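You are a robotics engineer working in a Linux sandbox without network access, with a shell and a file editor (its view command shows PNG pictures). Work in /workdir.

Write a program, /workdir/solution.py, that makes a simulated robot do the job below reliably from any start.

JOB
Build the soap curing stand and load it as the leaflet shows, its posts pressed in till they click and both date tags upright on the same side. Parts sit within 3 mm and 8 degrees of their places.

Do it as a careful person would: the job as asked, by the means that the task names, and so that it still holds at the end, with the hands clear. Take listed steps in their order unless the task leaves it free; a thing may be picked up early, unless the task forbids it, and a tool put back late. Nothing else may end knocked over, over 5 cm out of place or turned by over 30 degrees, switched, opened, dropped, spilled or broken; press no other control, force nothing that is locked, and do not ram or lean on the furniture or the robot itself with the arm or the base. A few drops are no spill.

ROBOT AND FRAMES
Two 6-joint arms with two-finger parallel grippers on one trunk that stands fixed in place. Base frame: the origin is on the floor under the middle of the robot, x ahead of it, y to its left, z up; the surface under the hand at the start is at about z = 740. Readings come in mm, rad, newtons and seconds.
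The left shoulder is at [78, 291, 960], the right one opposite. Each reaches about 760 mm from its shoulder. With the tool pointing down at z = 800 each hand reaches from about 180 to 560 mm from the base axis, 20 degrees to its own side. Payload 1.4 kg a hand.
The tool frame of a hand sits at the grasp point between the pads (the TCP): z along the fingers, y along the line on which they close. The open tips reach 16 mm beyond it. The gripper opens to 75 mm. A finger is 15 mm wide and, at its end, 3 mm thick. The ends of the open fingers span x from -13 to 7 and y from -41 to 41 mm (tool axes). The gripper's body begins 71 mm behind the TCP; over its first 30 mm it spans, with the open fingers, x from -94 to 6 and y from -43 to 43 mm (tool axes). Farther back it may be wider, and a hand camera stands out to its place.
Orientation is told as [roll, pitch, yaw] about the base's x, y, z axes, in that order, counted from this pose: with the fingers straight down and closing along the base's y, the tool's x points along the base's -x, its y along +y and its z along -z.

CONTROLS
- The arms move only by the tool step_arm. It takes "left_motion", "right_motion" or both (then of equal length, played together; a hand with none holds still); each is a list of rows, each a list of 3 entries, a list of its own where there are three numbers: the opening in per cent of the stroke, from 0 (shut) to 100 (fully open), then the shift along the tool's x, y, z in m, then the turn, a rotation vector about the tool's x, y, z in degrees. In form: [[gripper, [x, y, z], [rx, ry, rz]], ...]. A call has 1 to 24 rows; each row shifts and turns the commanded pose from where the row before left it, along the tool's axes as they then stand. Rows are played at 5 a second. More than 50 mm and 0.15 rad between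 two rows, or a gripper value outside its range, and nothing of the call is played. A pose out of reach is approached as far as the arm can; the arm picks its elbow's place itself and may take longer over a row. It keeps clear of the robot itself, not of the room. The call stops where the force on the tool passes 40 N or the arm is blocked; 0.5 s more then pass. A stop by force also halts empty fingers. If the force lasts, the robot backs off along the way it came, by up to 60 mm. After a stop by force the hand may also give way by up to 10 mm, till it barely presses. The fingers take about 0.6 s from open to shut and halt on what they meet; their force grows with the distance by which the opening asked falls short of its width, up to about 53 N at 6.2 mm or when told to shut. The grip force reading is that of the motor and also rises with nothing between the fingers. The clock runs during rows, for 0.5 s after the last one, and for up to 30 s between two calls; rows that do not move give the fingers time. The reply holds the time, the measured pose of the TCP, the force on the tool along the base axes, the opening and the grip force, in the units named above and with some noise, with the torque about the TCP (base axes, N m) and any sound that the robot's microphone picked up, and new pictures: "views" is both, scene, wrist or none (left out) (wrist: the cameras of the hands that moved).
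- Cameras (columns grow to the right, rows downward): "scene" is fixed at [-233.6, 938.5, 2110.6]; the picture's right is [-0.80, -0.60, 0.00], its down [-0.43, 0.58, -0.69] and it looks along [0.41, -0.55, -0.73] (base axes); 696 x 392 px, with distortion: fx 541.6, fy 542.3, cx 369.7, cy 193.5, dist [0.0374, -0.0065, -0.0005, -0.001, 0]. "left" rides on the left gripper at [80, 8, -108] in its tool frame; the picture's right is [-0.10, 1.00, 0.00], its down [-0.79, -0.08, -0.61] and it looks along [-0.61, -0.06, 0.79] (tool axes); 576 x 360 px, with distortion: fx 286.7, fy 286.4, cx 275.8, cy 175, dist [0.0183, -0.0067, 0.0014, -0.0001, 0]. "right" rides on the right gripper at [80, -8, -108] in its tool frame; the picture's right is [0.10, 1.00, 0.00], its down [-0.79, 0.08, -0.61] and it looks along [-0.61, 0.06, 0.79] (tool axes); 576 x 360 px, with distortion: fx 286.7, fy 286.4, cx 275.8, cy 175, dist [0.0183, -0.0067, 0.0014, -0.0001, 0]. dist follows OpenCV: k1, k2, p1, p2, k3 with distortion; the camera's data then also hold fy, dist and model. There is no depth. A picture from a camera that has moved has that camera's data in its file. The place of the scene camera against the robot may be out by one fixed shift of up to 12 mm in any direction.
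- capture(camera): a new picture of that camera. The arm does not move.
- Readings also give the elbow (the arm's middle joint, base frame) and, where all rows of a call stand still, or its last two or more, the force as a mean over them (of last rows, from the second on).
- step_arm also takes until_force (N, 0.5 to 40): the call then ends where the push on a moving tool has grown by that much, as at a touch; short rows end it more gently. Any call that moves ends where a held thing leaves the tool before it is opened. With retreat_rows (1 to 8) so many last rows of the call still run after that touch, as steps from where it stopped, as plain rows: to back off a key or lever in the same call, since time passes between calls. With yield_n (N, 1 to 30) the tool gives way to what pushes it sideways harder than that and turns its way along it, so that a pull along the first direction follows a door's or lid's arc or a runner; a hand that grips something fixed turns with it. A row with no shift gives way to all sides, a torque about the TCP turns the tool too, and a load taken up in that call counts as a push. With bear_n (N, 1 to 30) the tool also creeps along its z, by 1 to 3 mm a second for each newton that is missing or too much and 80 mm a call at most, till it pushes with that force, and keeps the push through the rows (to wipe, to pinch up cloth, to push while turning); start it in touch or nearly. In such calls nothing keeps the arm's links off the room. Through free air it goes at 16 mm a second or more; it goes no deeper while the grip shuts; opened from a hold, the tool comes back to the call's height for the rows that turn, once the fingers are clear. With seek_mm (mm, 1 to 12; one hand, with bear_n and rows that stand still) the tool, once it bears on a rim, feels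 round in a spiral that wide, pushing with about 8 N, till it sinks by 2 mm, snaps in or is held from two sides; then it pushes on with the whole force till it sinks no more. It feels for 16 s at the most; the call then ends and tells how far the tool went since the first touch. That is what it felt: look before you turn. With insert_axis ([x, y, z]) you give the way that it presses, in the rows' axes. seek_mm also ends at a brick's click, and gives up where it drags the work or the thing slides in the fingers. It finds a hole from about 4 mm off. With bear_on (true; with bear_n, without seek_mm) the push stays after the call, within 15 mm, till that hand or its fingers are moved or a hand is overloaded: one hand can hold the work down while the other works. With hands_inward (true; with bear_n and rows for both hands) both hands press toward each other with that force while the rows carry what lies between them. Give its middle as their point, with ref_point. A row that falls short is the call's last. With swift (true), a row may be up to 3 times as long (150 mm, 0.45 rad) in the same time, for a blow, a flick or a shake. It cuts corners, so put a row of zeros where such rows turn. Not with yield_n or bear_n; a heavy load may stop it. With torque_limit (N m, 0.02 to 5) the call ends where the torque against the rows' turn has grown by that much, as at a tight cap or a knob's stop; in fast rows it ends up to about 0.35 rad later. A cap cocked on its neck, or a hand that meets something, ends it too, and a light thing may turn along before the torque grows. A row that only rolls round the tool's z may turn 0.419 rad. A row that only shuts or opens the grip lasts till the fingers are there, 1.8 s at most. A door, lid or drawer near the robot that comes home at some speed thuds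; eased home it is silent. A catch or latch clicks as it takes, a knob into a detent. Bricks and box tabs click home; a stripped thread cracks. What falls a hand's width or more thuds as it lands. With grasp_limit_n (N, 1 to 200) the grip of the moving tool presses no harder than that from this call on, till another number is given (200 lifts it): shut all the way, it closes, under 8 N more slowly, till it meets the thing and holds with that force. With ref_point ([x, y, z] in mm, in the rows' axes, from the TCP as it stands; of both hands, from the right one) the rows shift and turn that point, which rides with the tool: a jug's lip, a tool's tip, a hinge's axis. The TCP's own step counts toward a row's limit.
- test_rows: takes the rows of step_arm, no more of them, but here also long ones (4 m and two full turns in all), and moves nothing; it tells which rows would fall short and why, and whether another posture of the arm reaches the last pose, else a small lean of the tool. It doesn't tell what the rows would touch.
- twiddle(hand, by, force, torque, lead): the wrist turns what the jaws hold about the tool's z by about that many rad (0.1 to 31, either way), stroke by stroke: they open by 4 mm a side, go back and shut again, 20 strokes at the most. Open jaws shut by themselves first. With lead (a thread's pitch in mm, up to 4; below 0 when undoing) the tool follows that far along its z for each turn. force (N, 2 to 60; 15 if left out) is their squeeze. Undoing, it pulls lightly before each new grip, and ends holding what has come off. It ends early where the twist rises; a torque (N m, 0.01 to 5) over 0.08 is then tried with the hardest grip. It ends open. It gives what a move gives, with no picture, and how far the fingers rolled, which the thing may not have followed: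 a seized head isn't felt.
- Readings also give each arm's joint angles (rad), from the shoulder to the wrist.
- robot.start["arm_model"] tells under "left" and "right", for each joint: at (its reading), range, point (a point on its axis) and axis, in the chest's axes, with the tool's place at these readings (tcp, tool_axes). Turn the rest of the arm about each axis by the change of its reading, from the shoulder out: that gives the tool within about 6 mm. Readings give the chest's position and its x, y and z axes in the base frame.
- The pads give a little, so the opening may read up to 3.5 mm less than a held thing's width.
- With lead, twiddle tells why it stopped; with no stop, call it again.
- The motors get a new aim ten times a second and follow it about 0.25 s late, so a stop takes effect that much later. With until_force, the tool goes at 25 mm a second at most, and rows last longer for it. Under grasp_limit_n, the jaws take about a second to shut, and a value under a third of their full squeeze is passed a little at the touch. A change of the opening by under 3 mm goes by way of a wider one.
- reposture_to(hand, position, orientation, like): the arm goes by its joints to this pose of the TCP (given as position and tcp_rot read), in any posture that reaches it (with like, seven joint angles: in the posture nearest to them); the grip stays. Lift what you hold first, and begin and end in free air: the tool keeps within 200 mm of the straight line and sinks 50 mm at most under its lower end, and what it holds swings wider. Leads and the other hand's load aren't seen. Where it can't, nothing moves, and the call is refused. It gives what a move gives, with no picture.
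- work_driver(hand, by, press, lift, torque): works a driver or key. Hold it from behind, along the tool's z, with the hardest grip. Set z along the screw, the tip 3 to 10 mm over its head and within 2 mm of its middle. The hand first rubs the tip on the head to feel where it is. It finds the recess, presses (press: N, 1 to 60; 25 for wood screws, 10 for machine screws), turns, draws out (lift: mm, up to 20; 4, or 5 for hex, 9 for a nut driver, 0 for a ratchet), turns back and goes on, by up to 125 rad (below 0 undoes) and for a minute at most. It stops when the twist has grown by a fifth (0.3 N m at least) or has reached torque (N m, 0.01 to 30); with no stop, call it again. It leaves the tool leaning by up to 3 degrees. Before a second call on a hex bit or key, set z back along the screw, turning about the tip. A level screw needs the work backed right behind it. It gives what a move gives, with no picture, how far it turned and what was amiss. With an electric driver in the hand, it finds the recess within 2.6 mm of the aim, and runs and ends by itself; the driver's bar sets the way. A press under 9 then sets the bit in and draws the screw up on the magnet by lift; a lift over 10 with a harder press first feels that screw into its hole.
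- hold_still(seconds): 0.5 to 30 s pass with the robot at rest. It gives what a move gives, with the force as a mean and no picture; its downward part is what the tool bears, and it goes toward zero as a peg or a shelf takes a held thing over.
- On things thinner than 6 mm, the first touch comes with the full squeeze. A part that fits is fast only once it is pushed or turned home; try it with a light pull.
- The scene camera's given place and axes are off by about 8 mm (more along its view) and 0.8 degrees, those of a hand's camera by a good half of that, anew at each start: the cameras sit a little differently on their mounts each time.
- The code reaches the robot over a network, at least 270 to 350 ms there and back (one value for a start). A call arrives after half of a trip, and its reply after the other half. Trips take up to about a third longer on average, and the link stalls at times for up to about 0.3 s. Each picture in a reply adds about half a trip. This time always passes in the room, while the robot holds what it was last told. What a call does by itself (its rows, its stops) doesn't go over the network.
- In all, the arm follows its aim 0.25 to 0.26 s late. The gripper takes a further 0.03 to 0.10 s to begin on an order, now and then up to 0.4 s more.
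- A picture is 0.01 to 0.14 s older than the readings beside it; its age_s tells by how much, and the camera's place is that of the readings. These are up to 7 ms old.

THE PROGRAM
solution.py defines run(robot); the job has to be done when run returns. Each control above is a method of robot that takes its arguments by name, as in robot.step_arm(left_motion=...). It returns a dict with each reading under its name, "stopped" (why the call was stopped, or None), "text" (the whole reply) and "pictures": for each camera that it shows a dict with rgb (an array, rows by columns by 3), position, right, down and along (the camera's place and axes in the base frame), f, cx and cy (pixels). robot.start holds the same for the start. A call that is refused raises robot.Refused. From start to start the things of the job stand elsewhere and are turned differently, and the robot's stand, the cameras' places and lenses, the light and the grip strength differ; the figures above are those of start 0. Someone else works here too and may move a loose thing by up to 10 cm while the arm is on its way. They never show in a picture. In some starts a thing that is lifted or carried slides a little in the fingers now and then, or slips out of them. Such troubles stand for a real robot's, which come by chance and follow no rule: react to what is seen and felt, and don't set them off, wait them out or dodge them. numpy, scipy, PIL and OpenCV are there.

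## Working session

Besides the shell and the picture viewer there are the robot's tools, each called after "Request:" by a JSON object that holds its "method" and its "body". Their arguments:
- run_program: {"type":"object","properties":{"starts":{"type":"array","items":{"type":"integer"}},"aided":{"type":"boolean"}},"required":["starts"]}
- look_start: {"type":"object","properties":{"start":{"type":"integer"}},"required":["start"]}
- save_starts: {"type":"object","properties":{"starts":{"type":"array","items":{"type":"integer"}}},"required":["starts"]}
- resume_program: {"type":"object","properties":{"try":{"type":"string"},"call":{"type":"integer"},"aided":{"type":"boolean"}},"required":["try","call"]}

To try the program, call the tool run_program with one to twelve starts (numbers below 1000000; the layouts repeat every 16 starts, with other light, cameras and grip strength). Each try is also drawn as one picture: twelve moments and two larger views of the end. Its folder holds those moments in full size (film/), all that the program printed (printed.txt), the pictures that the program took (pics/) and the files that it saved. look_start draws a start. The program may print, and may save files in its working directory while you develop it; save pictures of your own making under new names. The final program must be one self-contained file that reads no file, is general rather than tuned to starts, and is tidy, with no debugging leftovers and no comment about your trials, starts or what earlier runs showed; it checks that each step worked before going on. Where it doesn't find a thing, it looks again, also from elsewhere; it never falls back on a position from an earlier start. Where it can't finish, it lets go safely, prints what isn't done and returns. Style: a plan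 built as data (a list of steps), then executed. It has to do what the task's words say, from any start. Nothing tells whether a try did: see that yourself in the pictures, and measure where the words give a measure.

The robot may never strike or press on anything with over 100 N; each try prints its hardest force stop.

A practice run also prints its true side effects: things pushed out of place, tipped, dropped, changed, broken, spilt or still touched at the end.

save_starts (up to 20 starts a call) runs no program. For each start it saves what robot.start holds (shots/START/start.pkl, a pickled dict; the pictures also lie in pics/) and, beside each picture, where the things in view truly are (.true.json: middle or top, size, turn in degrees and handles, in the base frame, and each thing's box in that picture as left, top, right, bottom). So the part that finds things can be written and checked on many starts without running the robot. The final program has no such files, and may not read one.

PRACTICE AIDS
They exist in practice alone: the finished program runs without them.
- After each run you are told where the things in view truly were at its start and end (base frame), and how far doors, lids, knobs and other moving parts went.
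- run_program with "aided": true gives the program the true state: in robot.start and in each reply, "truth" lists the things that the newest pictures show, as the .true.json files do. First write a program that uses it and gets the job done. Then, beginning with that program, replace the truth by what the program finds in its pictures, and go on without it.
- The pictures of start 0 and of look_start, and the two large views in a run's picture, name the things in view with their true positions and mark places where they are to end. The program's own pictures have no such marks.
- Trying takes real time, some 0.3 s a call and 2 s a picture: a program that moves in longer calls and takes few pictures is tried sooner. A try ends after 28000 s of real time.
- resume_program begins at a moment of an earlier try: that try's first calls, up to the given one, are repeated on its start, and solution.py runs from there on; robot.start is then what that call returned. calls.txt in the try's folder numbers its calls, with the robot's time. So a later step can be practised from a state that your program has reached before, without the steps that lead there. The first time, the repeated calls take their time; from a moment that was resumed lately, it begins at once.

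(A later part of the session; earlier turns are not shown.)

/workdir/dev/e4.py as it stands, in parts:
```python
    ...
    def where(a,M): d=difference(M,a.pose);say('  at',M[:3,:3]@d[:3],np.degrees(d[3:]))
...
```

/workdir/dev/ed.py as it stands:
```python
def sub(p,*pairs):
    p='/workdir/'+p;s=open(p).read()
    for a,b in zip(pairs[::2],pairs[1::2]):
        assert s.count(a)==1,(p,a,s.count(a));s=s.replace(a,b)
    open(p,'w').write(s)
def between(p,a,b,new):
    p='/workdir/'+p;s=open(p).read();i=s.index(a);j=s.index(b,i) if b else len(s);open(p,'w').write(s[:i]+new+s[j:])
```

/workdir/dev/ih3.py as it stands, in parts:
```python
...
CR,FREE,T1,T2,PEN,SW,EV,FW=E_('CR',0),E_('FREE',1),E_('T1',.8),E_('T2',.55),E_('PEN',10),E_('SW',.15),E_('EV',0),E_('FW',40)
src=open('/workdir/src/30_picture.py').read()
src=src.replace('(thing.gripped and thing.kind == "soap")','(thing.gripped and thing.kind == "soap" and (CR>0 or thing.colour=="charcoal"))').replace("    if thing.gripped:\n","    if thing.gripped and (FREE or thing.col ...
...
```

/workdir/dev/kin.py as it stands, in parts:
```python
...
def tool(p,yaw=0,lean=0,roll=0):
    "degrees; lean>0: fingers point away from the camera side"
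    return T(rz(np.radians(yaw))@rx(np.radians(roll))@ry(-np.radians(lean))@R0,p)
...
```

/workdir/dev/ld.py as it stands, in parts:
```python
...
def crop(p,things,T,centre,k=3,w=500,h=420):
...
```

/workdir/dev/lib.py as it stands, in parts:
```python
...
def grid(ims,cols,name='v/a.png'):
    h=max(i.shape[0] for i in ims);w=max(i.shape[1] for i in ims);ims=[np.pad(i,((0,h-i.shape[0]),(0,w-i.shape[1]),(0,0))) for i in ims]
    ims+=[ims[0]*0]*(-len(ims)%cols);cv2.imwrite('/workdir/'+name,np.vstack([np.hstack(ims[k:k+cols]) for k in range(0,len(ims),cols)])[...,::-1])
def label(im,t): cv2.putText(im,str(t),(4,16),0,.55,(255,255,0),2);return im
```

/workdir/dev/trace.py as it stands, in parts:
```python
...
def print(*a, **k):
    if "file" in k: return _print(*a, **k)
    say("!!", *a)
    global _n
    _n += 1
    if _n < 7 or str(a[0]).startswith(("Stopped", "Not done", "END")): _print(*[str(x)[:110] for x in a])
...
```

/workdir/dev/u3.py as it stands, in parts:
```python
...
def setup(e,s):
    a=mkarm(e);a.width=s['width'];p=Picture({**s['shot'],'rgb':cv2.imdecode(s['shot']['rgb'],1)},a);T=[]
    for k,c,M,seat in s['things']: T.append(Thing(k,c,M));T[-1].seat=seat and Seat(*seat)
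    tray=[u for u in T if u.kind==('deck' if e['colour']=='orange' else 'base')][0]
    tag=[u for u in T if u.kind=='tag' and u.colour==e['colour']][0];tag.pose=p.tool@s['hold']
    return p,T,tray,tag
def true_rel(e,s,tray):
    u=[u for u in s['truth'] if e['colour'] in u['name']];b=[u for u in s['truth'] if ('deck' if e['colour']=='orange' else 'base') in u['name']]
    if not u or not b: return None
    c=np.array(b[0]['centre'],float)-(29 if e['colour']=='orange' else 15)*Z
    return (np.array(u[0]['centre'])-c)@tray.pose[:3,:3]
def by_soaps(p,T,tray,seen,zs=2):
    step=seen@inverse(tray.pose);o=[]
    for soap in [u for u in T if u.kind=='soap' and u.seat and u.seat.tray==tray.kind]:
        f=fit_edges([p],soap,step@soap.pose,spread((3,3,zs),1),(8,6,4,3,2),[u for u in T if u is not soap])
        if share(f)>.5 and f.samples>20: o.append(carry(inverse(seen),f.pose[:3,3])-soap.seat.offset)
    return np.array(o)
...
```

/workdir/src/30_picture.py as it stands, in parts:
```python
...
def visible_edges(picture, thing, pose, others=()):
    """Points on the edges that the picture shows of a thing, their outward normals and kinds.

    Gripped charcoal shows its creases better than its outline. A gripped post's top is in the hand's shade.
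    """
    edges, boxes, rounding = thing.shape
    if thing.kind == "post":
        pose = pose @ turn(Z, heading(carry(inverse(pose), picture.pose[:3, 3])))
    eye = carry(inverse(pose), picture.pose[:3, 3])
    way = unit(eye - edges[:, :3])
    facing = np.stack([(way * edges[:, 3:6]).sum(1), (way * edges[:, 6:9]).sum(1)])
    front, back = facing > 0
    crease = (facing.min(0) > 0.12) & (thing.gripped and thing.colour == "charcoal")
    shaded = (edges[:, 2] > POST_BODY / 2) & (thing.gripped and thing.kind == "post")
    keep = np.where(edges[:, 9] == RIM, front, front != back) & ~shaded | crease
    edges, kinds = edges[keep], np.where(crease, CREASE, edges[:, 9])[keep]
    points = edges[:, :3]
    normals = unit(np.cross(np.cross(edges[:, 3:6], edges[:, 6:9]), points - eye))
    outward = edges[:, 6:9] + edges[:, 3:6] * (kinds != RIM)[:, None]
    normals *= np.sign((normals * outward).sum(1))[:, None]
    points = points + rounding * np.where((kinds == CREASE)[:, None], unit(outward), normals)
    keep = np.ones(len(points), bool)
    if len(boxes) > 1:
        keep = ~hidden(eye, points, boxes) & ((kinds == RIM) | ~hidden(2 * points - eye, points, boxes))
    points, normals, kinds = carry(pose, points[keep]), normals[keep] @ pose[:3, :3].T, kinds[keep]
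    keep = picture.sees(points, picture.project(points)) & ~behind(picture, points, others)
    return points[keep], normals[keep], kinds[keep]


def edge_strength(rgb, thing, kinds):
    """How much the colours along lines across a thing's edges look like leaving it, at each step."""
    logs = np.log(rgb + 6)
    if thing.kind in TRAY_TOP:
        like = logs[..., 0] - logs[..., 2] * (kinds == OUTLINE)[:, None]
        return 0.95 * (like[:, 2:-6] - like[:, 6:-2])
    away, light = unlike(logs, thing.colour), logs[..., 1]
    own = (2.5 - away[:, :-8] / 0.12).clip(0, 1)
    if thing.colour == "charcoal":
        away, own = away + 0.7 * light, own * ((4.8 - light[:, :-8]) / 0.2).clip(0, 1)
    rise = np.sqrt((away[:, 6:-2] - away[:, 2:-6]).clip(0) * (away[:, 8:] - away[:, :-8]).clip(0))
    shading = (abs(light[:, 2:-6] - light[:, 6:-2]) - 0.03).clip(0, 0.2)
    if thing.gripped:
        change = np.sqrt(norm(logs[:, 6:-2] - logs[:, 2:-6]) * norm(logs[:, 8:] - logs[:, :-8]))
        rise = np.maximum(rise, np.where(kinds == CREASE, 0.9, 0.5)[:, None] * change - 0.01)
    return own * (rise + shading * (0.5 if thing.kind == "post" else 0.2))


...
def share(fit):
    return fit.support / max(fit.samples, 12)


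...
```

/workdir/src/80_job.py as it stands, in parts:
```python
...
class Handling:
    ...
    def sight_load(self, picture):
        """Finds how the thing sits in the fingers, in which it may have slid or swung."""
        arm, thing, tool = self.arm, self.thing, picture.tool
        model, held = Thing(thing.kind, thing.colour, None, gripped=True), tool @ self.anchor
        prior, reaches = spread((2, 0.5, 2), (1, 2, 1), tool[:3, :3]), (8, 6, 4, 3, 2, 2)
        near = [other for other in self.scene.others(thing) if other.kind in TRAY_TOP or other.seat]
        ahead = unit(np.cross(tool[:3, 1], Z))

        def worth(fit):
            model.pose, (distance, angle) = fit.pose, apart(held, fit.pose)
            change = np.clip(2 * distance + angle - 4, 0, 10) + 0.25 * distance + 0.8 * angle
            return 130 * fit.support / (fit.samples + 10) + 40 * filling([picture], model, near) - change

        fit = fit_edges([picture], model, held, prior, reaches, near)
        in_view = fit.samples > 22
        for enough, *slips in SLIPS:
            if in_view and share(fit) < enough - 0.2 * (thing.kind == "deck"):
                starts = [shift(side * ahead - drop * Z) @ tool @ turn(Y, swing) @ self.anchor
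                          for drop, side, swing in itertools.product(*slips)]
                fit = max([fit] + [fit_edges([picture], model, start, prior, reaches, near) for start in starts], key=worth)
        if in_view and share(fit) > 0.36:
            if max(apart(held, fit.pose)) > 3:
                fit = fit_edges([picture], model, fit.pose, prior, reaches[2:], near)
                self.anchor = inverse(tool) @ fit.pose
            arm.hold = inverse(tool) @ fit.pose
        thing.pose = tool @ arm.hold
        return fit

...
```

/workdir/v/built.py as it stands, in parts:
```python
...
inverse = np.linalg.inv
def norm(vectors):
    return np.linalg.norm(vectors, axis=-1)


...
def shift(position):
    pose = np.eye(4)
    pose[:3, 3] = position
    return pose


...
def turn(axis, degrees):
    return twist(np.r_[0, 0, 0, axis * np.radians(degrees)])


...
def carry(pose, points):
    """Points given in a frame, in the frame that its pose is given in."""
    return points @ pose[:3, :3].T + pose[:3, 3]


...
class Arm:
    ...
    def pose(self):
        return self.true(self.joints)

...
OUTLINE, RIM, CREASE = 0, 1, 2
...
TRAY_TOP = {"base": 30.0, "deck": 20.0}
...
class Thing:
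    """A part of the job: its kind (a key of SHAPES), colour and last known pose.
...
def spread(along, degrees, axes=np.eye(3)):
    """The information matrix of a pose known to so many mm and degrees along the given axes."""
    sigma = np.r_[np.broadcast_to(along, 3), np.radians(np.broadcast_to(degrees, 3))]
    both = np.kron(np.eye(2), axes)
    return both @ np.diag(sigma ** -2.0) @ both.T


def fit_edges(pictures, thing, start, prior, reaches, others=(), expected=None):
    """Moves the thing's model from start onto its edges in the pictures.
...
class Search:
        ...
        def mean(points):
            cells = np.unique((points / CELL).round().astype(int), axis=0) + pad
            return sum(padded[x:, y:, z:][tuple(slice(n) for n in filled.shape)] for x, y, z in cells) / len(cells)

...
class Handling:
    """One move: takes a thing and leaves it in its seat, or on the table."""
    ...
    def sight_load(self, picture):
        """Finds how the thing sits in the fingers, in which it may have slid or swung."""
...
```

```bash
cd /workdir/dev; python - <<'E'
from ed import sub
sub('src/30_picture.py',
'''    Gripped charcoal shows its creases better than its outline. A gripped post's top is in the hand's shade.
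''','''    Gripped charcoal shows its creases better than its outline, and a tag seen on edge shows its corners.
    A gripped post's top is in the hand's shade.
''',
'''    crease = (facing.min(0) > 0.12) & (thing.gripped and thing.colour == "charcoal")
''','''    corner = (thing.kind == "tag") & (edges[:, 3] == 0) & (edges[:, 6] == 0) & (abs(way[:, 0]) < 0.3)
    crease = (facing.min(0) > 0.12) & (corner | (thing.gripped and thing.colour == "charcoal"))
''',
'''    if thing.gripped:
        change = np.sqrt(norm(logs[:, 6:-2] - logs[:, 2:-6]) * norm(logs[:, 8:] - logs[:, :-8]))
        rise = np.maximum(rise, np.where(kinds == CREASE, 0.9, 0.5)[:, None] * change - 0.01)
''','''    if thing.gripped or CREASE in kinds:
        change = np.sqrt(norm(logs[:, 6:-2] - logs[:, 2:-6]) * norm(logs[:, 8:] - logs[:, :-8]))
        rise = np.maximum(rise, np.where(kinds == CREASE, 0.9, 0.5 * thing.gripped)[:, None] * change - 0.01)
''')
E
timeout 550 python u3.py | grep -v "^0" | awk '{print $1,$2}{for(i=1;i<=NF;i++) if($i=="fit-seen"){s="";for(j=i;j<=NF;j++) s=s" "$j; print s}}' | paste - - | cut -c1-120
```

```text
#458 h28	 fit-seen [-0. -0.7 -1.1] n34 soaps [-0.7 -0. -0.2] 3 sd 0.3 => y -1.7 -0.7
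#466 h-0	 fit-seen [-0.5 -0.2 0.8] n10 soaps [-0.4 0.4 0.5] 3 sd 0.8 => y -0.5 -0.7
#791 h44	 fit-seen [-0.2 0.9 -2.2] n40 soaps [-1.4 0.4 -1.5] 4 sd 0.7 => y -0.1 0.5
#817 h46	 fit-seen [ -1.8 -10.1 -8. ] n34 soaps [-0.9 -0.1 -0.2] 4 sd 0.5 => y -9.4 -10.0
#823 h34	 fit-seen [ -3.6 -10.8 -21.7] n9 soaps [-1.7 2.9 -2. ] 2 sd 1.7 => y -13.8 -13.7
#829 h32	 fit-seen [ -3.8 -13.9 -23.3] n9 soaps [-1. 1.7 -0.5] 3 sd 1.5 => y -16.0 -15.7
#365 h29	 fit-seen [0.3 4.6 0.5] n30 soaps [-0.2 2.6 1.7] 4 sd 1.0 => y 2.4 2.0
#371 h12	 fit-seen [0.3 0.4 0.3] n14 soaps [ 0.1 -0.2 0.3] 4 sd 0.6 => y 0.9 0.6
#373 h15	 fit-seen [0.4 1. 0.1] n16 soaps [0.1 0.1 0.4] 4 sd 0.8 => y 1.2 0.9
#719 h28	 fit-seen [-0.8 2.8 4.2] n37 soaps [1.2 0.4 0.5] 3 sd 0.4 => y 2.4 2.4
#725 h2	 fit-seen [-0.9 3.5 3.8] n18 soaps [0.7 0.5 0.4] 4 sd 0.3 => y 2.6 3.0
#221 h29	 fit-seen [ 0.8 4. -0.4] n33 soaps [-0.7 1.5 1.1] 3 sd 0.2 => y 3.6 2.4
#226 h0	 fit-seen [-0. 4.2 0.4] n0 soaps [-0.2 1. 0.6] 3 sd 0.4 => y 3.2 3.2
#467 h29	 fit-seen [ 1.1 1.8 -1.5] n40 soaps [ 0.7 0.5 -0. ] 3 sd 0.7 => y 1.3 1.3
#473 h0	 fit-seen [1.4 2.4 0.4] n15 soaps [0.9 0.8 0.7] 3 sd 0.5 => y 1.4 1.6
#64 h57	 fit-seen [1.3 0.1 0.4] n19 soaps [0. 0. 0.] 0 sd 0.0 => y -0.3 0.1
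#67 h27	 fit-seen [0.9 0.7 0.3] n20 soaps [0. 0. 0.] 0 sd 0.0 => y 0.4 0.7
#74 h0	 fit-seen [0.8 0.1 0.6] n6 soaps [0. 0. 0.] 0 sd 0.0 => y 0.2 0.1
#787 h59	 fit-seen [ 1. -0.5 -0.1] n40 soaps [0.5 0.1 0.7] 4 sd 0.7 => y 0.5 -0.6
#791 h26	 fit-seen [0.2 2.3 2.6] n30 soaps [-0.3 0.5 0.4] 3 sd 0.4 => y 1.4 1.8
#796 h0	 fit-seen [0.5 2.8 2.5] n16 soaps [-0.6 -0.2 -0.4] 3 sd 0.7 => y 2.7 3.0
#1014 h65	 fit-seen [ 0.5 -1.1 1.3] n38 soaps [0.7 0.1 0.4] 4 sd 0.7 => y -1.2 -1.1
#1017 h25	 fit-seen [-0.5 -0.5 1.1] n38 soaps [0.5 0.2 0.5] 4 sd 0.4 => y -0.9 -0.7
#1024 h4	 fit-seen [-0.3 -0.7 0.7] n17 soaps [ 0.7 -0.4 -0.1] 3 sd 0.3 => y -0.4 -0.3
#229 h63	 fit-seen [-1.3 0.8 0.7] n40 soaps [-0.4 -0.6 0.5] 3 sd 0.6 => y 1.5 1.4
#232 h27	 fit-seen [-0.5 0.9 -0.1] n37 soaps [-0.7 -0.1 0.5] 2 sd 0.5 => y 0.6 1.0
#236 h11	 fit-seen [-1.3 0.9 -0.1] n21 soaps [ 0. -0.6 0.7] 1 sd 0.0 => y 0.9 1.5
#177 h60	 fit-seen [0.5 0.9 2.7] n39 soaps [0.5 0.1 0.3] 4 sd 0.6 => y 0.9 0.8
#180 h27	 fit-seen [0.5 1. 2.7] n34 soaps [ 0.3 -0.2 0.1] 3 sd 0.6 => y 1.3 1.1
#185 h2	 fit-seen [0.1 2.5 4.3] n17 soaps [ 0.2 -0.1 -0.2] 3 sd 0.2 => y 1.7 2.6
#435 h57	 fit-seen [1.6 4.4 6.4] n43 soaps [0.2 2.9 3.5] 3 sd 0.2 => y 1.1 1.5
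#257 h62	 fit-seen [-0.1 0.1 0.4] n34 soaps [ 0.2 -0.2 0.1] 4 sd 0.2 => y 0.5 0.3
#260 h25	 fit-seen [-0.4 1.9 2.1] n25 soaps [-0.1 1.8 1.1] 3 sd 0.3 => y 0.3 0.2
#265 h0	 fit-seen [0.1 1.9 1.2] n1 soaps [-0.6 1.6 0.9] 2 sd 0.3 => y 0.3 0.3
#582 h58	 fit-seen [0.1 2.9 4.6] n32 soaps [0.4 0.1 0.6] 4 sd 0.5 => y 1.7 2.8
#584 h50	 fit-seen [-0. 3.4 4.5] n32 soaps [0.4 0.4 0.7] 4 sd 0.9 => y 1.4 3.0
#587 h24	 fit-seen [0.4 6. 4.9] n28 soaps [0.4 1.7 1. ] 4 sd 0.8 => y 2.9 4.3
#626 h60	 fit-seen [-0.2 3.3 -2. ] n28 soaps [-0.4 0.6 0.4] 4 sd 0.2 => y 4.1 2.6
#628 h43	 fit-seen [-0.1 3. -1.9] n28 soaps [-0.6 1. 0.3] 4 sd 0.7 => y 3.5 2.1
#631 h17	 fit-seen [ 0.5 5.6 -0.6] n19 soaps [-0.5 2. 1.4] 3 sd 0.5 => y 4.0 3.6
#709 h47	 fit-seen [-1.6 6.6 9.8] n35 soaps [ 0.1 -0. 0.3] 2 sd 1.0 => y 5.4 6.7
#712 h19	 fit-seen [-1.5 5.9 11.6] n35 soaps [-0.2 -1.6 1.7] 3 sd 1.2 => y 6.0 7.5
#715 h11	 fit-seen [-1.3 6.5 7.7] n33 soaps [-0.2 -0.6 -0.3] 3 sd 0.6 => y 6.8 7.1
```

```bash
cd /workdir/dev; cat > u4.py <<'E'
from u3 import *
ims=[]
for e in E:
  for s in e['steps']:
    if s['n'] in (582,719,177,435,791,257):
        p,T,tray,tag=setup(e,s);anchor=p.tool@e['steps'][0]['hold'];near=[u for u in T if u is not tag and (u.seat or u.kind in TRAY_TOP)]
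        t=Thing('tag',e['colour'],anchor,True)
        g=fit_edges([p],t,anchor,spread((2,.5,2),(1,2,1),p.tool[:3,:3]),(8,6,4,3,2,2),near)
        for t.pose in (anchor,g.pose):
            im=crop(p,[t],near,carry(p.tool,np.array([14,0,14.])),6,200,640)
            ims.append(label(im,s['n']))
grid(ims,7)
E
timeout 100 python u4.py
```

```text
(no output)
```

View /workdir/v/a.png

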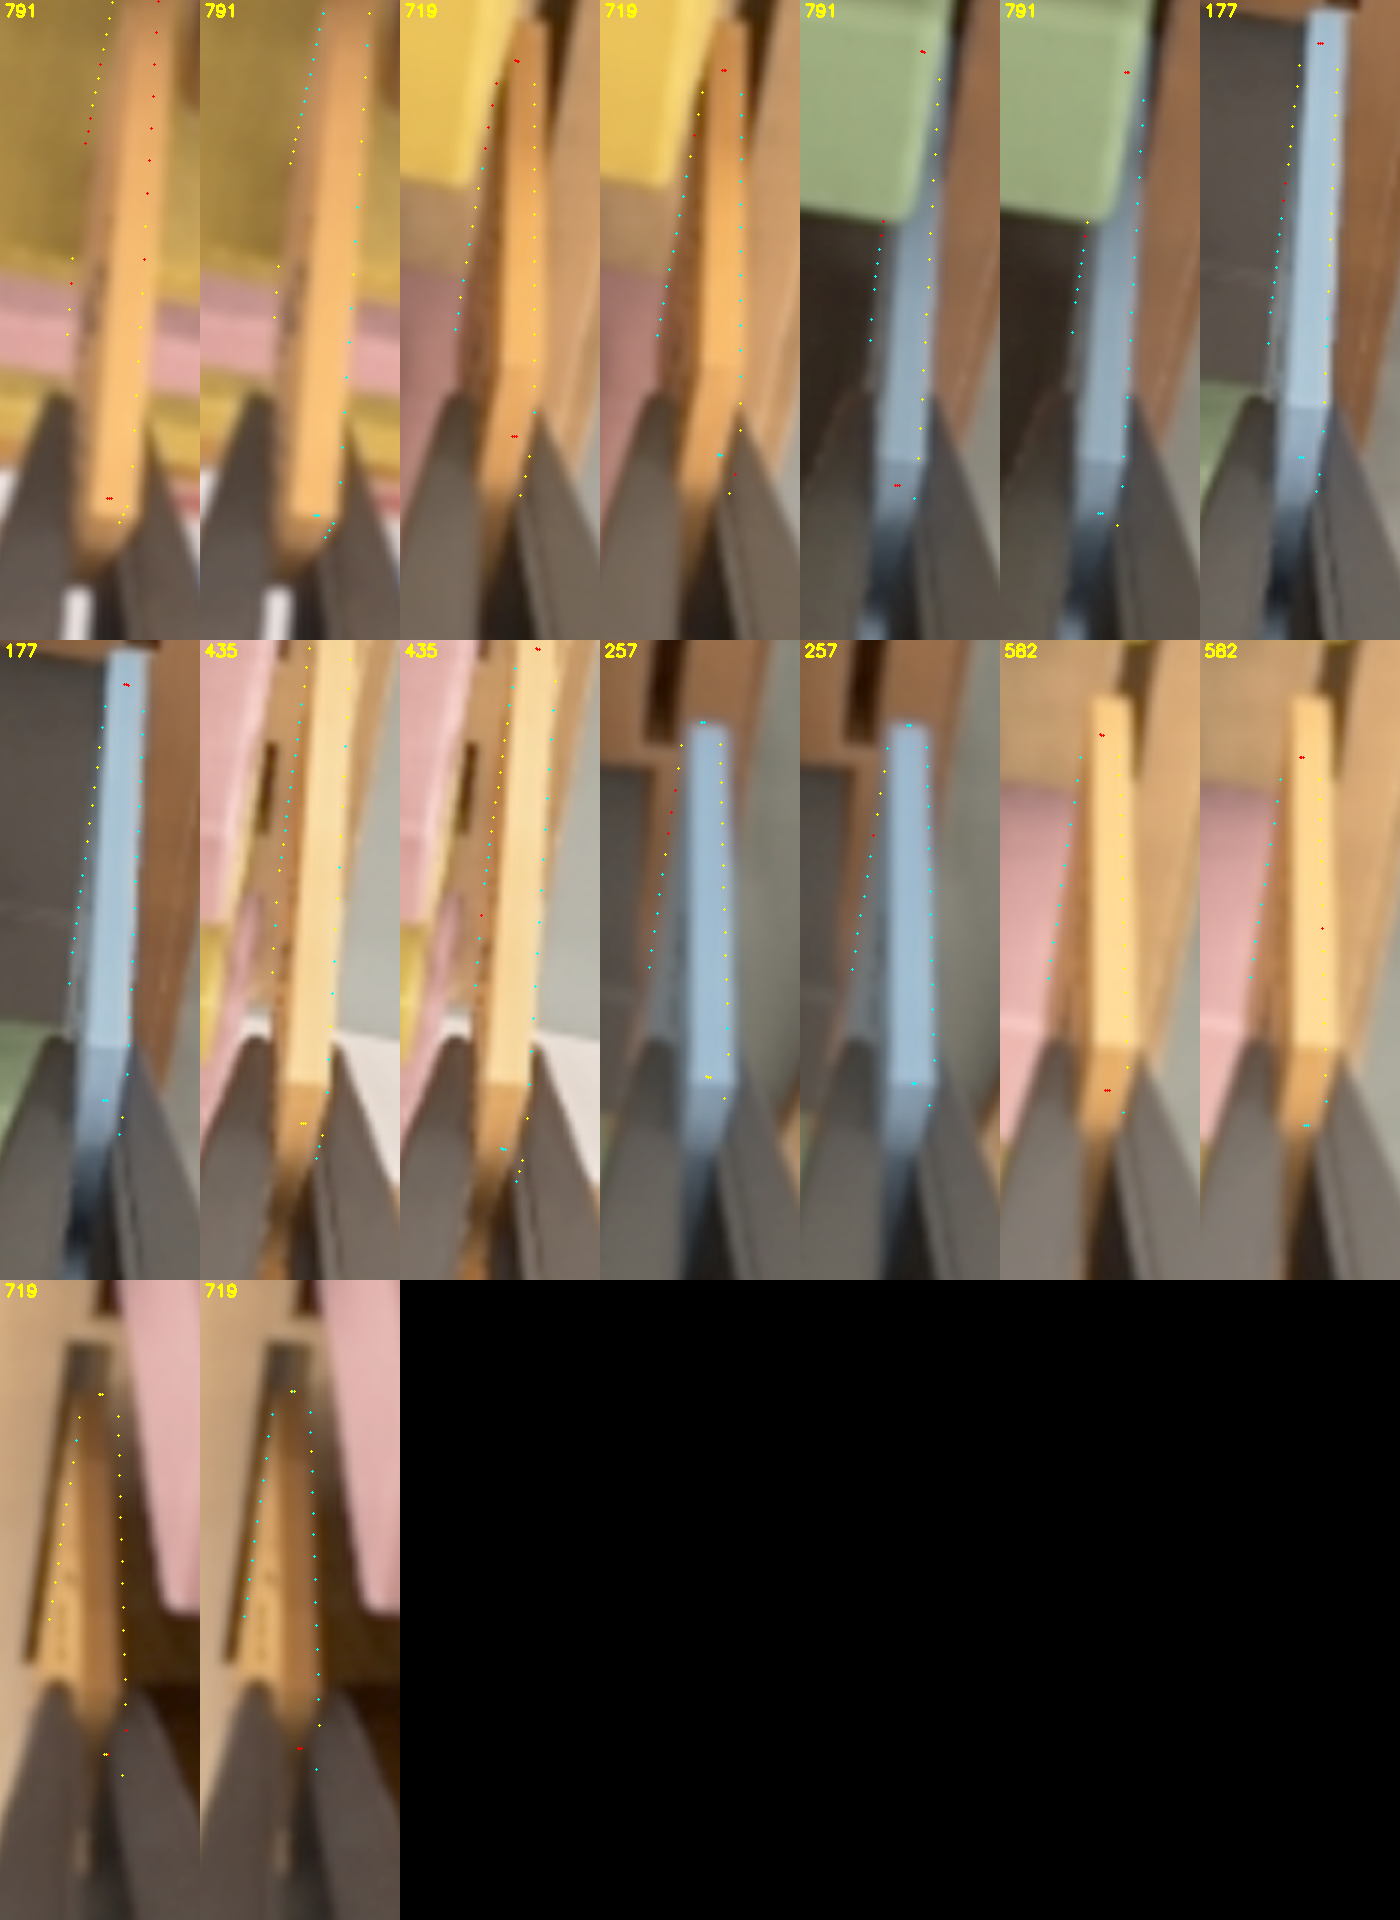

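```bash
cd /workdir/dev; python - <<'E'
from ed import sub
sub('src/30_picture.py',
'''    Gripped charcoal shows its creases better than its outline, and a tag seen on edge shows its corners.
    A gripped post's top is in the hand's shade.
''','''    Gripped charcoal shows its creases better than its outline. A gripped post's top is in the hand's shade.
    A gripped tag is seen on edge: only its corners tell how it hangs, so they count threefold.
''',
'''    corner = (thing.kind == "tag") & (edges[:, 3] == 0) & (edges[:, 6] == 0) & (abs(way[:, 0]) < 0.3)
''','''    corner = (thing.gripped and thing.kind == "tag") & (edges[:, 3] == 0) & (edges[:, 6] == 0)
''',
'''    edges, kinds = edges[keep], np.where(crease, CREASE, edges[:, 9])[keep]
''','''    keep = np.repeat(np.arange(len(edges)), keep * (1 + 2 * corner))
    edges, kinds = edges[keep], np.where(crease, CREASE, edges[:, 9])[keep]
''',
'''    if thing.gripped or CREASE in kinds:
        change = np.sqrt(norm(logs[:, 6:-2] - logs[:, 2:-6]) * norm(logs[:, 8:] - logs[:, :-8]))
        rise = np.maximum(rise, np.where(kinds == CREASE, 0.9, 0.5 * thing.gripped)[:, None] * change - 0.01)
''','''    if thing.gripped:
        near, far = norm(logs[:, 6:-2] - logs[:, 2:-6]), norm(logs[:, 8:] - logs[:, :-8])
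        crease = 1.5 * (2 * near - far) if thing.kind == "tag" else 0.9 * np.sqrt(near * far)
        rise = np.where((kinds == CREASE)[:, None], np.maximum(crease, rise * (thing.kind != "tag")),
                        np.maximum(0.5 * np.sqrt(near * far), rise + 0.01)) - 0.01
''')
E
cat > u5.py <<'E'
from u3 import *
ims=[]
class S:
    def others(s,t): return [u for u in s.T if u is not t]
for e in E:
    if 'w40' in e['line']: continue
    for s in e['steps'][:2]:
        p,T,tray,tag=setup(e,s);tr=true_rel(e,s,tray)
        if tr is None: continue
        hgt=tr[2]-(28 if e['colour']=='orange' else 38)
        if hgt<20: continue
        f=fit_edges([p],tray,tray.pose,spread((3,3,2.5),0.6),(8,6,4,3,2,2),[u for u in T if u is not tray]);seen=f.pose
        o=by_soaps(p,T,tray,seen);m=o.mean(0) if len(o) else np.zeros(3);seen=seen@shift(m*(0,1,1))
        line='%s #%d h%.0f'%(e['run'][2:],s['n'],hgt);u=[u for u in s['truth'] if e['colour'] in u['name']][0]
        for k,(drop,sw) in enumerate(((0,0),(-9,0),(-5,14),(0,-14))):
            h=Handling.__new__(Handling);h.scene=S();h.scene.T=T;h.arm=p.arm;h.thing=tag
            h.anchor=inverse(p.tool)@shift(-drop*Z)@p.tool@turn(Y,sw)@e['steps'][0]['hold'];p.arm.hold=h.anchor
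            g=h.sight_load(p);r=carry(inverse(seen),tag.position)-tr
            line+=' | %5.1f %5.1f tilt %2.0f s%.2f n%d'%(r[1],r[2],np.degrees(np.arccos(abs(tag.pose[2,2]))),share(g),g.samples)
            if k==0: ims.append(label(crop(p,[Thing('tag',e['colour'],tag.pose,True)],[x for x in T if x is not tag],carry(p.tool,np.array([14,0,14.])),4,120,480),s['n']))
        print(line,'true tilt',u['tilt'])
grid(ims,15)
E
timeout 500 python u5.py
```

```text
7_start3 #458 h28 |  -0.6  -0.9 tilt  4 s0.98 n46 |   0.6   0.0 tilt  4 s0.99 n46 |   0.2  -0.2 tilt  4 s0.99 n46 |  -3.4  -3.6 tilt  6 s0.98 n46 true tilt 5
7_start3 #791 h44 |   0.5  -0.6 tilt  4 s0.77 n52 |   1.3  -0.1 tilt  5 s0.85 n52 |   5.0  -2.6 tilt 10 s0.77 n51 |   2.1  -1.7 tilt  3 s0.84 n45 true tilt 3
7_start3 #817 h46 |  -1.9  -2.0 tilt 17 s0.83 n48 |   5.5   1.0 tilt 10 s0.84 n48 |   7.4   0.7 tilt 11 s0.68 n58 | -34.0 -27.6 tilt  5 s0.87 n24 true tilt 11
7_start3 #823 h34 | -13.8 -19.4 tilt  6 s0.00 n15 | -13.8 -10.4 tilt  6 s0.69 n16 |  -8.6 -13.6 tilt 15 s0.00 n15 | -18.9 -19.0 tilt 15 s0.01 n13 true tilt 43
7_start4 #365 h29 |   2.0  -1.1 tilt  1 s0.72 n36 |   0.9   0.0 tilt  1 s0.74 n36 |  -3.5   1.8 tilt 14 s0.64 n34 |   0.2  -1.9 tilt  4 s0.71 n36 true tilt 1
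7_start4 #719 h28 |   2.9  -3.7 tilt  9 s0.85 n51 |   1.6  -1.8 tilt  9 s0.84 n52 |  -0.0   0.2 tilt  9 s0.87 n52 |   2.9  -3.1 tilt  9 s0.86 n52 true tilt 9
7_start9 #221 h29 |   2.3  -1.5 tilt  1 s0.85 n44 |   3.3  -2.4 tilt  2 s0.87 n44 |  -3.5   2.2 tilt 14 s0.73 n42 |   2.9  -2.1 tilt  2 s0.86 n45 true tilt 0
7_start9 #467 h29 |   1.3  -1.5 tilt  5 s0.85 n52 |   2.4  -2.6 tilt  5 s0.85 n51 |  -2.8   1.7 tilt  7 s0.84 n53 |   2.0  -2.2 tilt  5 s0.86 n51 true tilt 5
9_start7 #64 h57 |   0.1   0.4 tilt  1 s0.81 n25 |  -0.2   8.9 tilt  0 s0.46 n20 |  -2.7   4.1 tilt 15 s0.75 n27 |   3.9   3.7 tilt 14 s0.06 n18 true tilt 1
9_start7 #67 h27 |   0.7   0.3 tilt  0 s0.78 n26 |   0.5   8.9 tilt  1 s0.46 n20 |  -2.2   3.9 tilt 14 s0.69 n27 |   4.6   3.8 tilt 14 s0.05 n18 true tilt 2
0_start17 #787 h59 |  -0.6  -0.9 tilt  5 s0.79 n52 |   0.6  -2.0 tilt  5 s0.79 n53 |  -6.4   2.3 tilt 14 s0.57 n54 |   6.8  -7.6 tilt 14 s0.67 n51 true tilt 5
0_start17 #791 h26 |   0.5  -0.7 tilt  5 s0.68 n43 |   1.5  -1.8 tilt  5 s0.72 n42 |  -3.6  -1.5 tilt 15 s0.62 n40 |   2.4   0.6 tilt  7 s0.73 n43 true tilt 5
0_start17 #1014 h65 |  -1.1   0.8 tilt  9 s0.90 n50 |   0.1  -0.2 tilt  9 s0.91 n49 |  -7.0   3.7 tilt 16 s0.81 n42 |  -1.4   1.2 tilt  9 s0.92 n50 true tilt 9
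0_start17 #1017 h25 |  -0.6   0.6 tilt  8 s0.79 n50 |   0.6  -0.5 tilt  8 s0.80 n49 |  -6.5   3.6 tilt 16 s0.57 n42 |   4.2  -3.6 tilt 17 s0.57 n49 true tilt 9
0_start19 #229 h63 |   1.3   0.2 tilt  9 s0.96 n52 |  -0.2  -1.3 tilt  9 s0.97 n53 |   1.6   0.6 tilt  9 s0.98 n53 |   1.8   0.7 tilt  9 s0.97 n53 true tilt 10
0_start19 #232 h27 |   1.0  -0.6 tilt  9 s0.64 n49 |  -0.4  -2.0 tilt  9 s0.64 n48 |   6.5   3.9 tilt 16 s0.49 n41 |  -1.0   0.4 tilt 10 s0.67 n46 true tilt 9
0_start26 #177 h60 |   2.0  -2.8 tilt  4 s0.85 n53 |   0.7  -1.5 tilt  4 s0.85 n53 |  -2.9   1.3 tilt 15 s0.76 n53 |  -1.1   0.6 tilt  5 s0.86 n53 true tilt 5
0_start26 #180 h27 |   2.5  -2.6 tilt  4 s0.94 n43 |   1.2  -1.3 tilt  5 s0.95 n40 |  -5.8   4.9 tilt 14 s0.72 n42 |   1.6   1.1 tilt  7 s0.79 n43 true tilt 5
0_start26 #435 h57 |   0.9  -0.3 tilt  5 s0.76 n57 |   2.1  -1.2 tilt  4 s0.75 n57 |   0.0   0.4 tilt  5 s0.76 n56 |   0.6  -0.0 tilt  5 s0.76 n56 true tilt 6
0_start31 #257 h62 |   0.3   0.3 tilt  0 s0.89 n46 |  -0.8   1.7 tilt  1 s0.90 n47 |  -2.9   4.9 tilt  7 s0.87 n47 |   0.7  -0.1 tilt  1 s0.90 n47 true tilt 0
0_start31 #260 h25 |   0.2   0.9 tilt  1 s0.67 n31 |  -0.9   8.4 tilt  1 s0.65 n32 |  -5.6   3.6 tilt 13 s0.60 n33 |  -1.6   0.1 tilt  4 s0.66 n32 true tilt 0
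0_start31 #582 h58 |  -1.0   0.6 tilt  5 s0.94 n49 |   0.3  -1.1 tilt  5 s0.94 n49 |   0.2  -4.0 tilt  7 s0.87 n49 |   2.0  -3.3 tilt  5 s0.94 n48 true tilt 5
0_start31 #584 h50 |  -1.2   0.5 tilt  4 s0.86 n49 |   0.1  -1.1 tilt  4 s0.83 n49 |   0.8  -2.1 tilt  4 s0.88 n49 |   1.7  -3.3 tilt  5 s0.87 n48 true tilt 4
0_start31 #626 h60 |   2.6  -2.4 tilt  0 s0.63 n34 |   1.1  -0.8 tilt  0 s0.76 n35 |  -1.3   0.7 tilt 14 s0.70 n35 |  -0.5   0.8 tilt  4 s0.79 n36 true tilt 1
0_start31 #628 h43 |   2.0  -2.2 tilt  1 s0.87 n34 |   0.6  -0.8 tilt  1 s0.90 n35 |  -1.9   0.9 tilt 14 s0.79 n35 |  -1.0   0.9 tilt  4 s0.89 n36 true tilt 1
0_start31 #709 h47 |   8.1   9.0 tilt  4 s0.92 n48 |   7.0   7.7 tilt  5 s0.94 n48 |   8.6   9.9 tilt 14 s0.91 n40 |   5.5   5.8 tilt  5 s0.94 n48 true tilt 7
```

View /workdir/v/a.png

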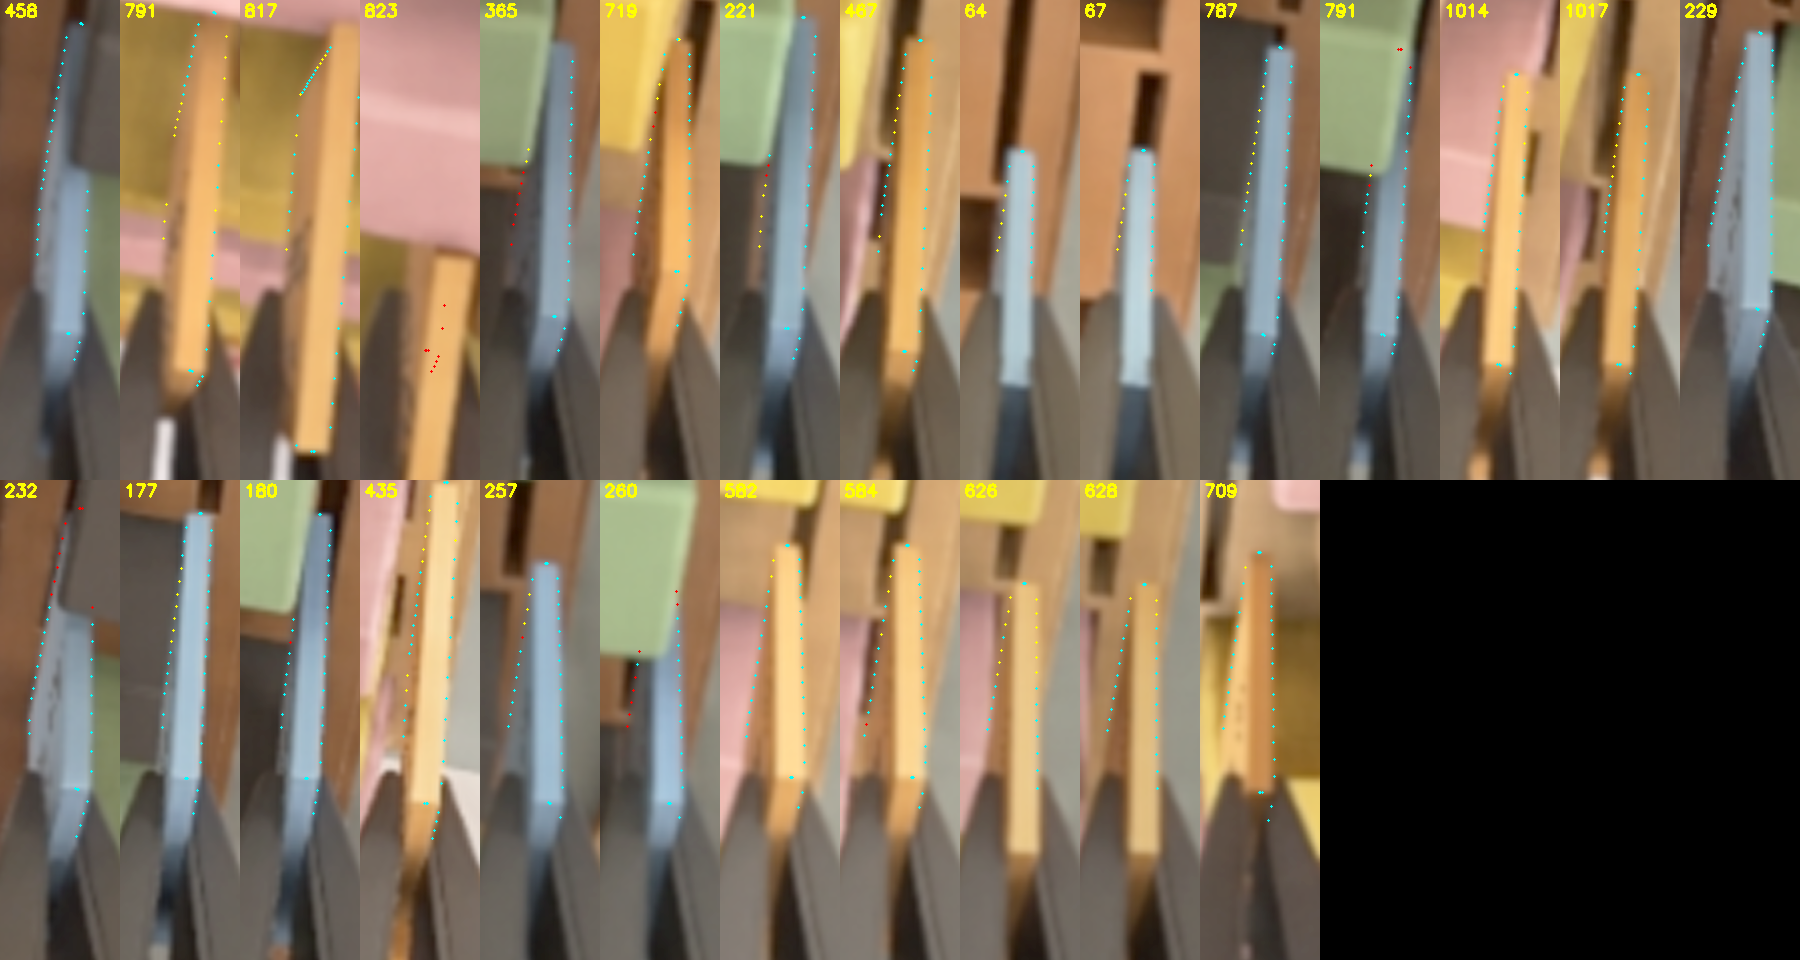

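```bash
cd /workdir/dev; python - <<'E'
from ed import sub
sub('src/80_job.py',
'''        prior, reaches = spread((2, 0.5, 2), (1, 2, 1), tool[:3, :3]), (8, 6, 4, 3, 2, 2)
''','''        prior, reaches = spread((2, 0.5, 2), (1, 2, 1), tool[:3, :3]), (12 if thing.kind == "tag" else 8, 6, 4, 3, 2, 2)
''')
E
timeout 500 python u5.py | cut -c1-150
```

```text
7_start3 #458 h28 |  -0.6  -0.9 tilt  4 s0.98 n46 |   0.6   0.0 tilt  4 s0.99 n46 |   0.2  -0.2 tilt  4 s0.99 n46 |  -1.2  -1.6 tilt  5 s0.98 n47 true
7_start3 #791 h44 |   0.5  -0.6 tilt  4 s0.77 n52 |  -0.1  -1.1 tilt  4 s0.84 n53 |   5.0  -2.6 tilt 10 s0.78 n51 |   2.1  -1.7 tilt  3 s0.84 n45 true
7_start3 #817 h46 |  -1.9  -2.0 tilt 17 s0.83 n48 |   6.1   1.1 tilt 10 s0.83 n48 |   6.1   0.5 tilt 11 s0.69 n56 | -34.0 -27.6 tilt  5 s0.87 n24 true
7_start3 #823 h34 | -13.8 -19.4 tilt  6 s0.00 n15 | -13.8 -10.4 tilt  6 s0.68 n15 |  -8.6 -13.6 tilt 15 s0.06 n16 | -18.9 -19.0 tilt 15 s0.01 n13 true
7_start4 #365 h29 |   2.0  -1.1 tilt  1 s0.72 n36 |   0.9   0.0 tilt  1 s0.75 n36 |  -3.5   1.8 tilt 14 s0.64 n34 |   2.1   2.4 tilt  5 s0.71 n36 true
7_start4 #719 h28 |   3.1  -3.6 tilt  9 s0.85 n51 |   1.5  -1.9 tilt  9 s0.86 n52 |  -0.0   0.2 tilt  9 s0.87 n52 |   2.9  -3.1 tilt  9 s0.85 n52 true
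7_start9 #221 h29 |   2.3  -1.5 tilt  1 s0.84 n44 |   1.1  -0.4 tilt  0 s0.88 n45 |  -1.4   0.6 tilt 12 s0.82 n42 |   2.9  -2.1 tilt  2 s0.87 n45 true
7_start9 #467 h29 |   1.3  -1.5 tilt  5 s0.85 n52 |   2.4  -2.6 tilt  5 s0.87 n51 |  -2.8   1.7 tilt  7 s0.83 n53 |   2.0  -2.2 tilt  5 s0.87 n51 true
9_start7 #64 h57 |   0.1   0.4 tilt  1 s0.81 n25 |  -4.0   5.9 tilt  1 s0.84 n29 |  -2.8   4.0 tilt 15 s0.76 n26 |   3.9   3.7 tilt 14 s0.04 n18 true 
9_start7 #67 h27 |   0.7   0.3 tilt  0 s0.79 n26 |  -3.5   5.6 tilt  0 s0.80 n30 |  -2.3   3.9 tilt 14 s0.70 n27 |   4.6   3.8 tilt 14 s0.05 n18 true 
0_start17 #787 h59 |  -0.6  -0.9 tilt  5 s0.79 n52 |   0.6  -2.0 tilt  5 s0.79 n53 |  -2.0  -1.3 tilt 13 s0.74 n53 |   6.8  -7.6 tilt 14 s0.66 n51 tru
0_start17 #791 h26 |   0.5  -0.7 tilt  5 s0.70 n43 |   1.5  -1.8 tilt  5 s0.72 n42 |   1.2   0.4 tilt  6 s0.71 n43 |   6.0   3.3 tilt 14 s0.53 n41 tru
0_start17 #1014 h65 |  -1.0   0.8 tilt  9 s0.91 n50 |   0.2  -0.2 tilt  9 s0.91 n49 |  -7.0   3.7 tilt 16 s0.81 n42 |   6.7  -5.5 tilt 16 s0.73 n49 tr
0_start17 #1017 h25 |  -0.6   0.6 tilt  8 s0.80 n50 |   0.6  -0.5 tilt  8 s0.80 n49 |  -3.5   0.8 tilt 17 s0.71 n42 |   6.9  -5.9 tilt 16 s0.65 n49 tr
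0_start19 #229 h63 |   1.3   0.2 tilt  9 s0.96 n52 |  -0.2  -1.3 tilt  9 s0.97 n53 |   1.6   0.6 tilt  9 s0.98 n53 |   1.8   0.7 tilt  9 s0.97 n53 tru
0_start19 #232 h27 |   1.0  -0.6 tilt  9 s0.64 n49 |  -0.4  -2.0 tilt  9 s0.64 n48 |   6.5   3.9 tilt 16 s0.57 n41 |  -1.0   0.4 tilt 10 s0.67 n46 tru
0_start26 #177 h60 |  -0.6  -0.1 tilt  5 s0.84 n53 |   0.7  -1.5 tilt  4 s0.85 n53 |  -2.9   1.3 tilt 15 s0.77 n53 |  -1.1   0.6 tilt  5 s0.86 n53 tru
0_start26 #180 h27 |  -0.2   0.1 tilt  5 s0.93 n40 |   1.2  -1.3 tilt  5 s0.95 n40 |  -2.8  -1.3 tilt  6 s0.87 n38 |  -2.2  -0.9 tilt  5 s0.88 n38 tru
0_start26 #435 h57 |   0.9  -0.3 tilt  5 s0.76 n57 |   2.1  -1.2 tilt  4 s0.75 n57 |   0.0   0.4 tilt  5 s0.77 n57 |   0.6  -0.0 tilt  5 s0.77 n56 tru
0_start31 #257 h62 |   0.3   0.3 tilt  0 s0.89 n46 |  -0.8   1.7 tilt  1 s0.90 n47 |  -2.9   4.9 tilt  7 s0.87 n47 |  -3.2   5.3 tilt  7 s0.87 n47 tru
0_start31 #260 h25 |   0.2   0.9 tilt  1 s0.67 n31 |  -0.9   8.4 tilt  1 s0.64 n32 |  -5.6   3.6 tilt 13 s0.60 n33 |  -1.6   0.1 tilt  4 s0.63 n32 tru
0_start31 #582 h58 |  -1.0   0.6 tilt  5 s0.94 n49 |   0.3  -1.1 tilt  5 s0.94 n49 |   0.2  -4.0 tilt  7 s0.87 n49 |  -0.7   0.1 tilt  5 s0.94 n49 tru
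0_start31 #584 h50 |  -2.2   2.5 tilt 11 s0.79 n49 |   0.1  -1.1 tilt  4 s0.85 n49 |  -1.2   1.0 tilt 12 s0.78 n49 |  -5.2   5.5 tilt  5 s0.82 n50 tru
0_start31 #626 h60 |  -1.1   1.1 tilt  8 s0.75 n36 |  -1.7   1.9 tilt  8 s0.75 n36 |  -1.3   0.7 tilt 14 s0.70 n35 |  -0.5   0.8 tilt  4 s0.78 n36 tru
0_start31 #628 h43 |   2.0  -2.2 tilt  1 s0.86 n34 |  -2.2   1.9 tilt  8 s0.88 n36 |  -1.9   0.9 tilt 14 s0.79 n35 |  -1.0   0.9 tilt  4 s0.89 n36 tru
0_start31 #709 h47 |   8.0   9.0 tilt  5 s0.93 n48 |   7.0   7.7 tilt  5 s0.95 n48 |   5.3   5.5 tilt  5 s0.93 n48 |   5.5   5.8 tilt  5 s0.94 n48 tru
```

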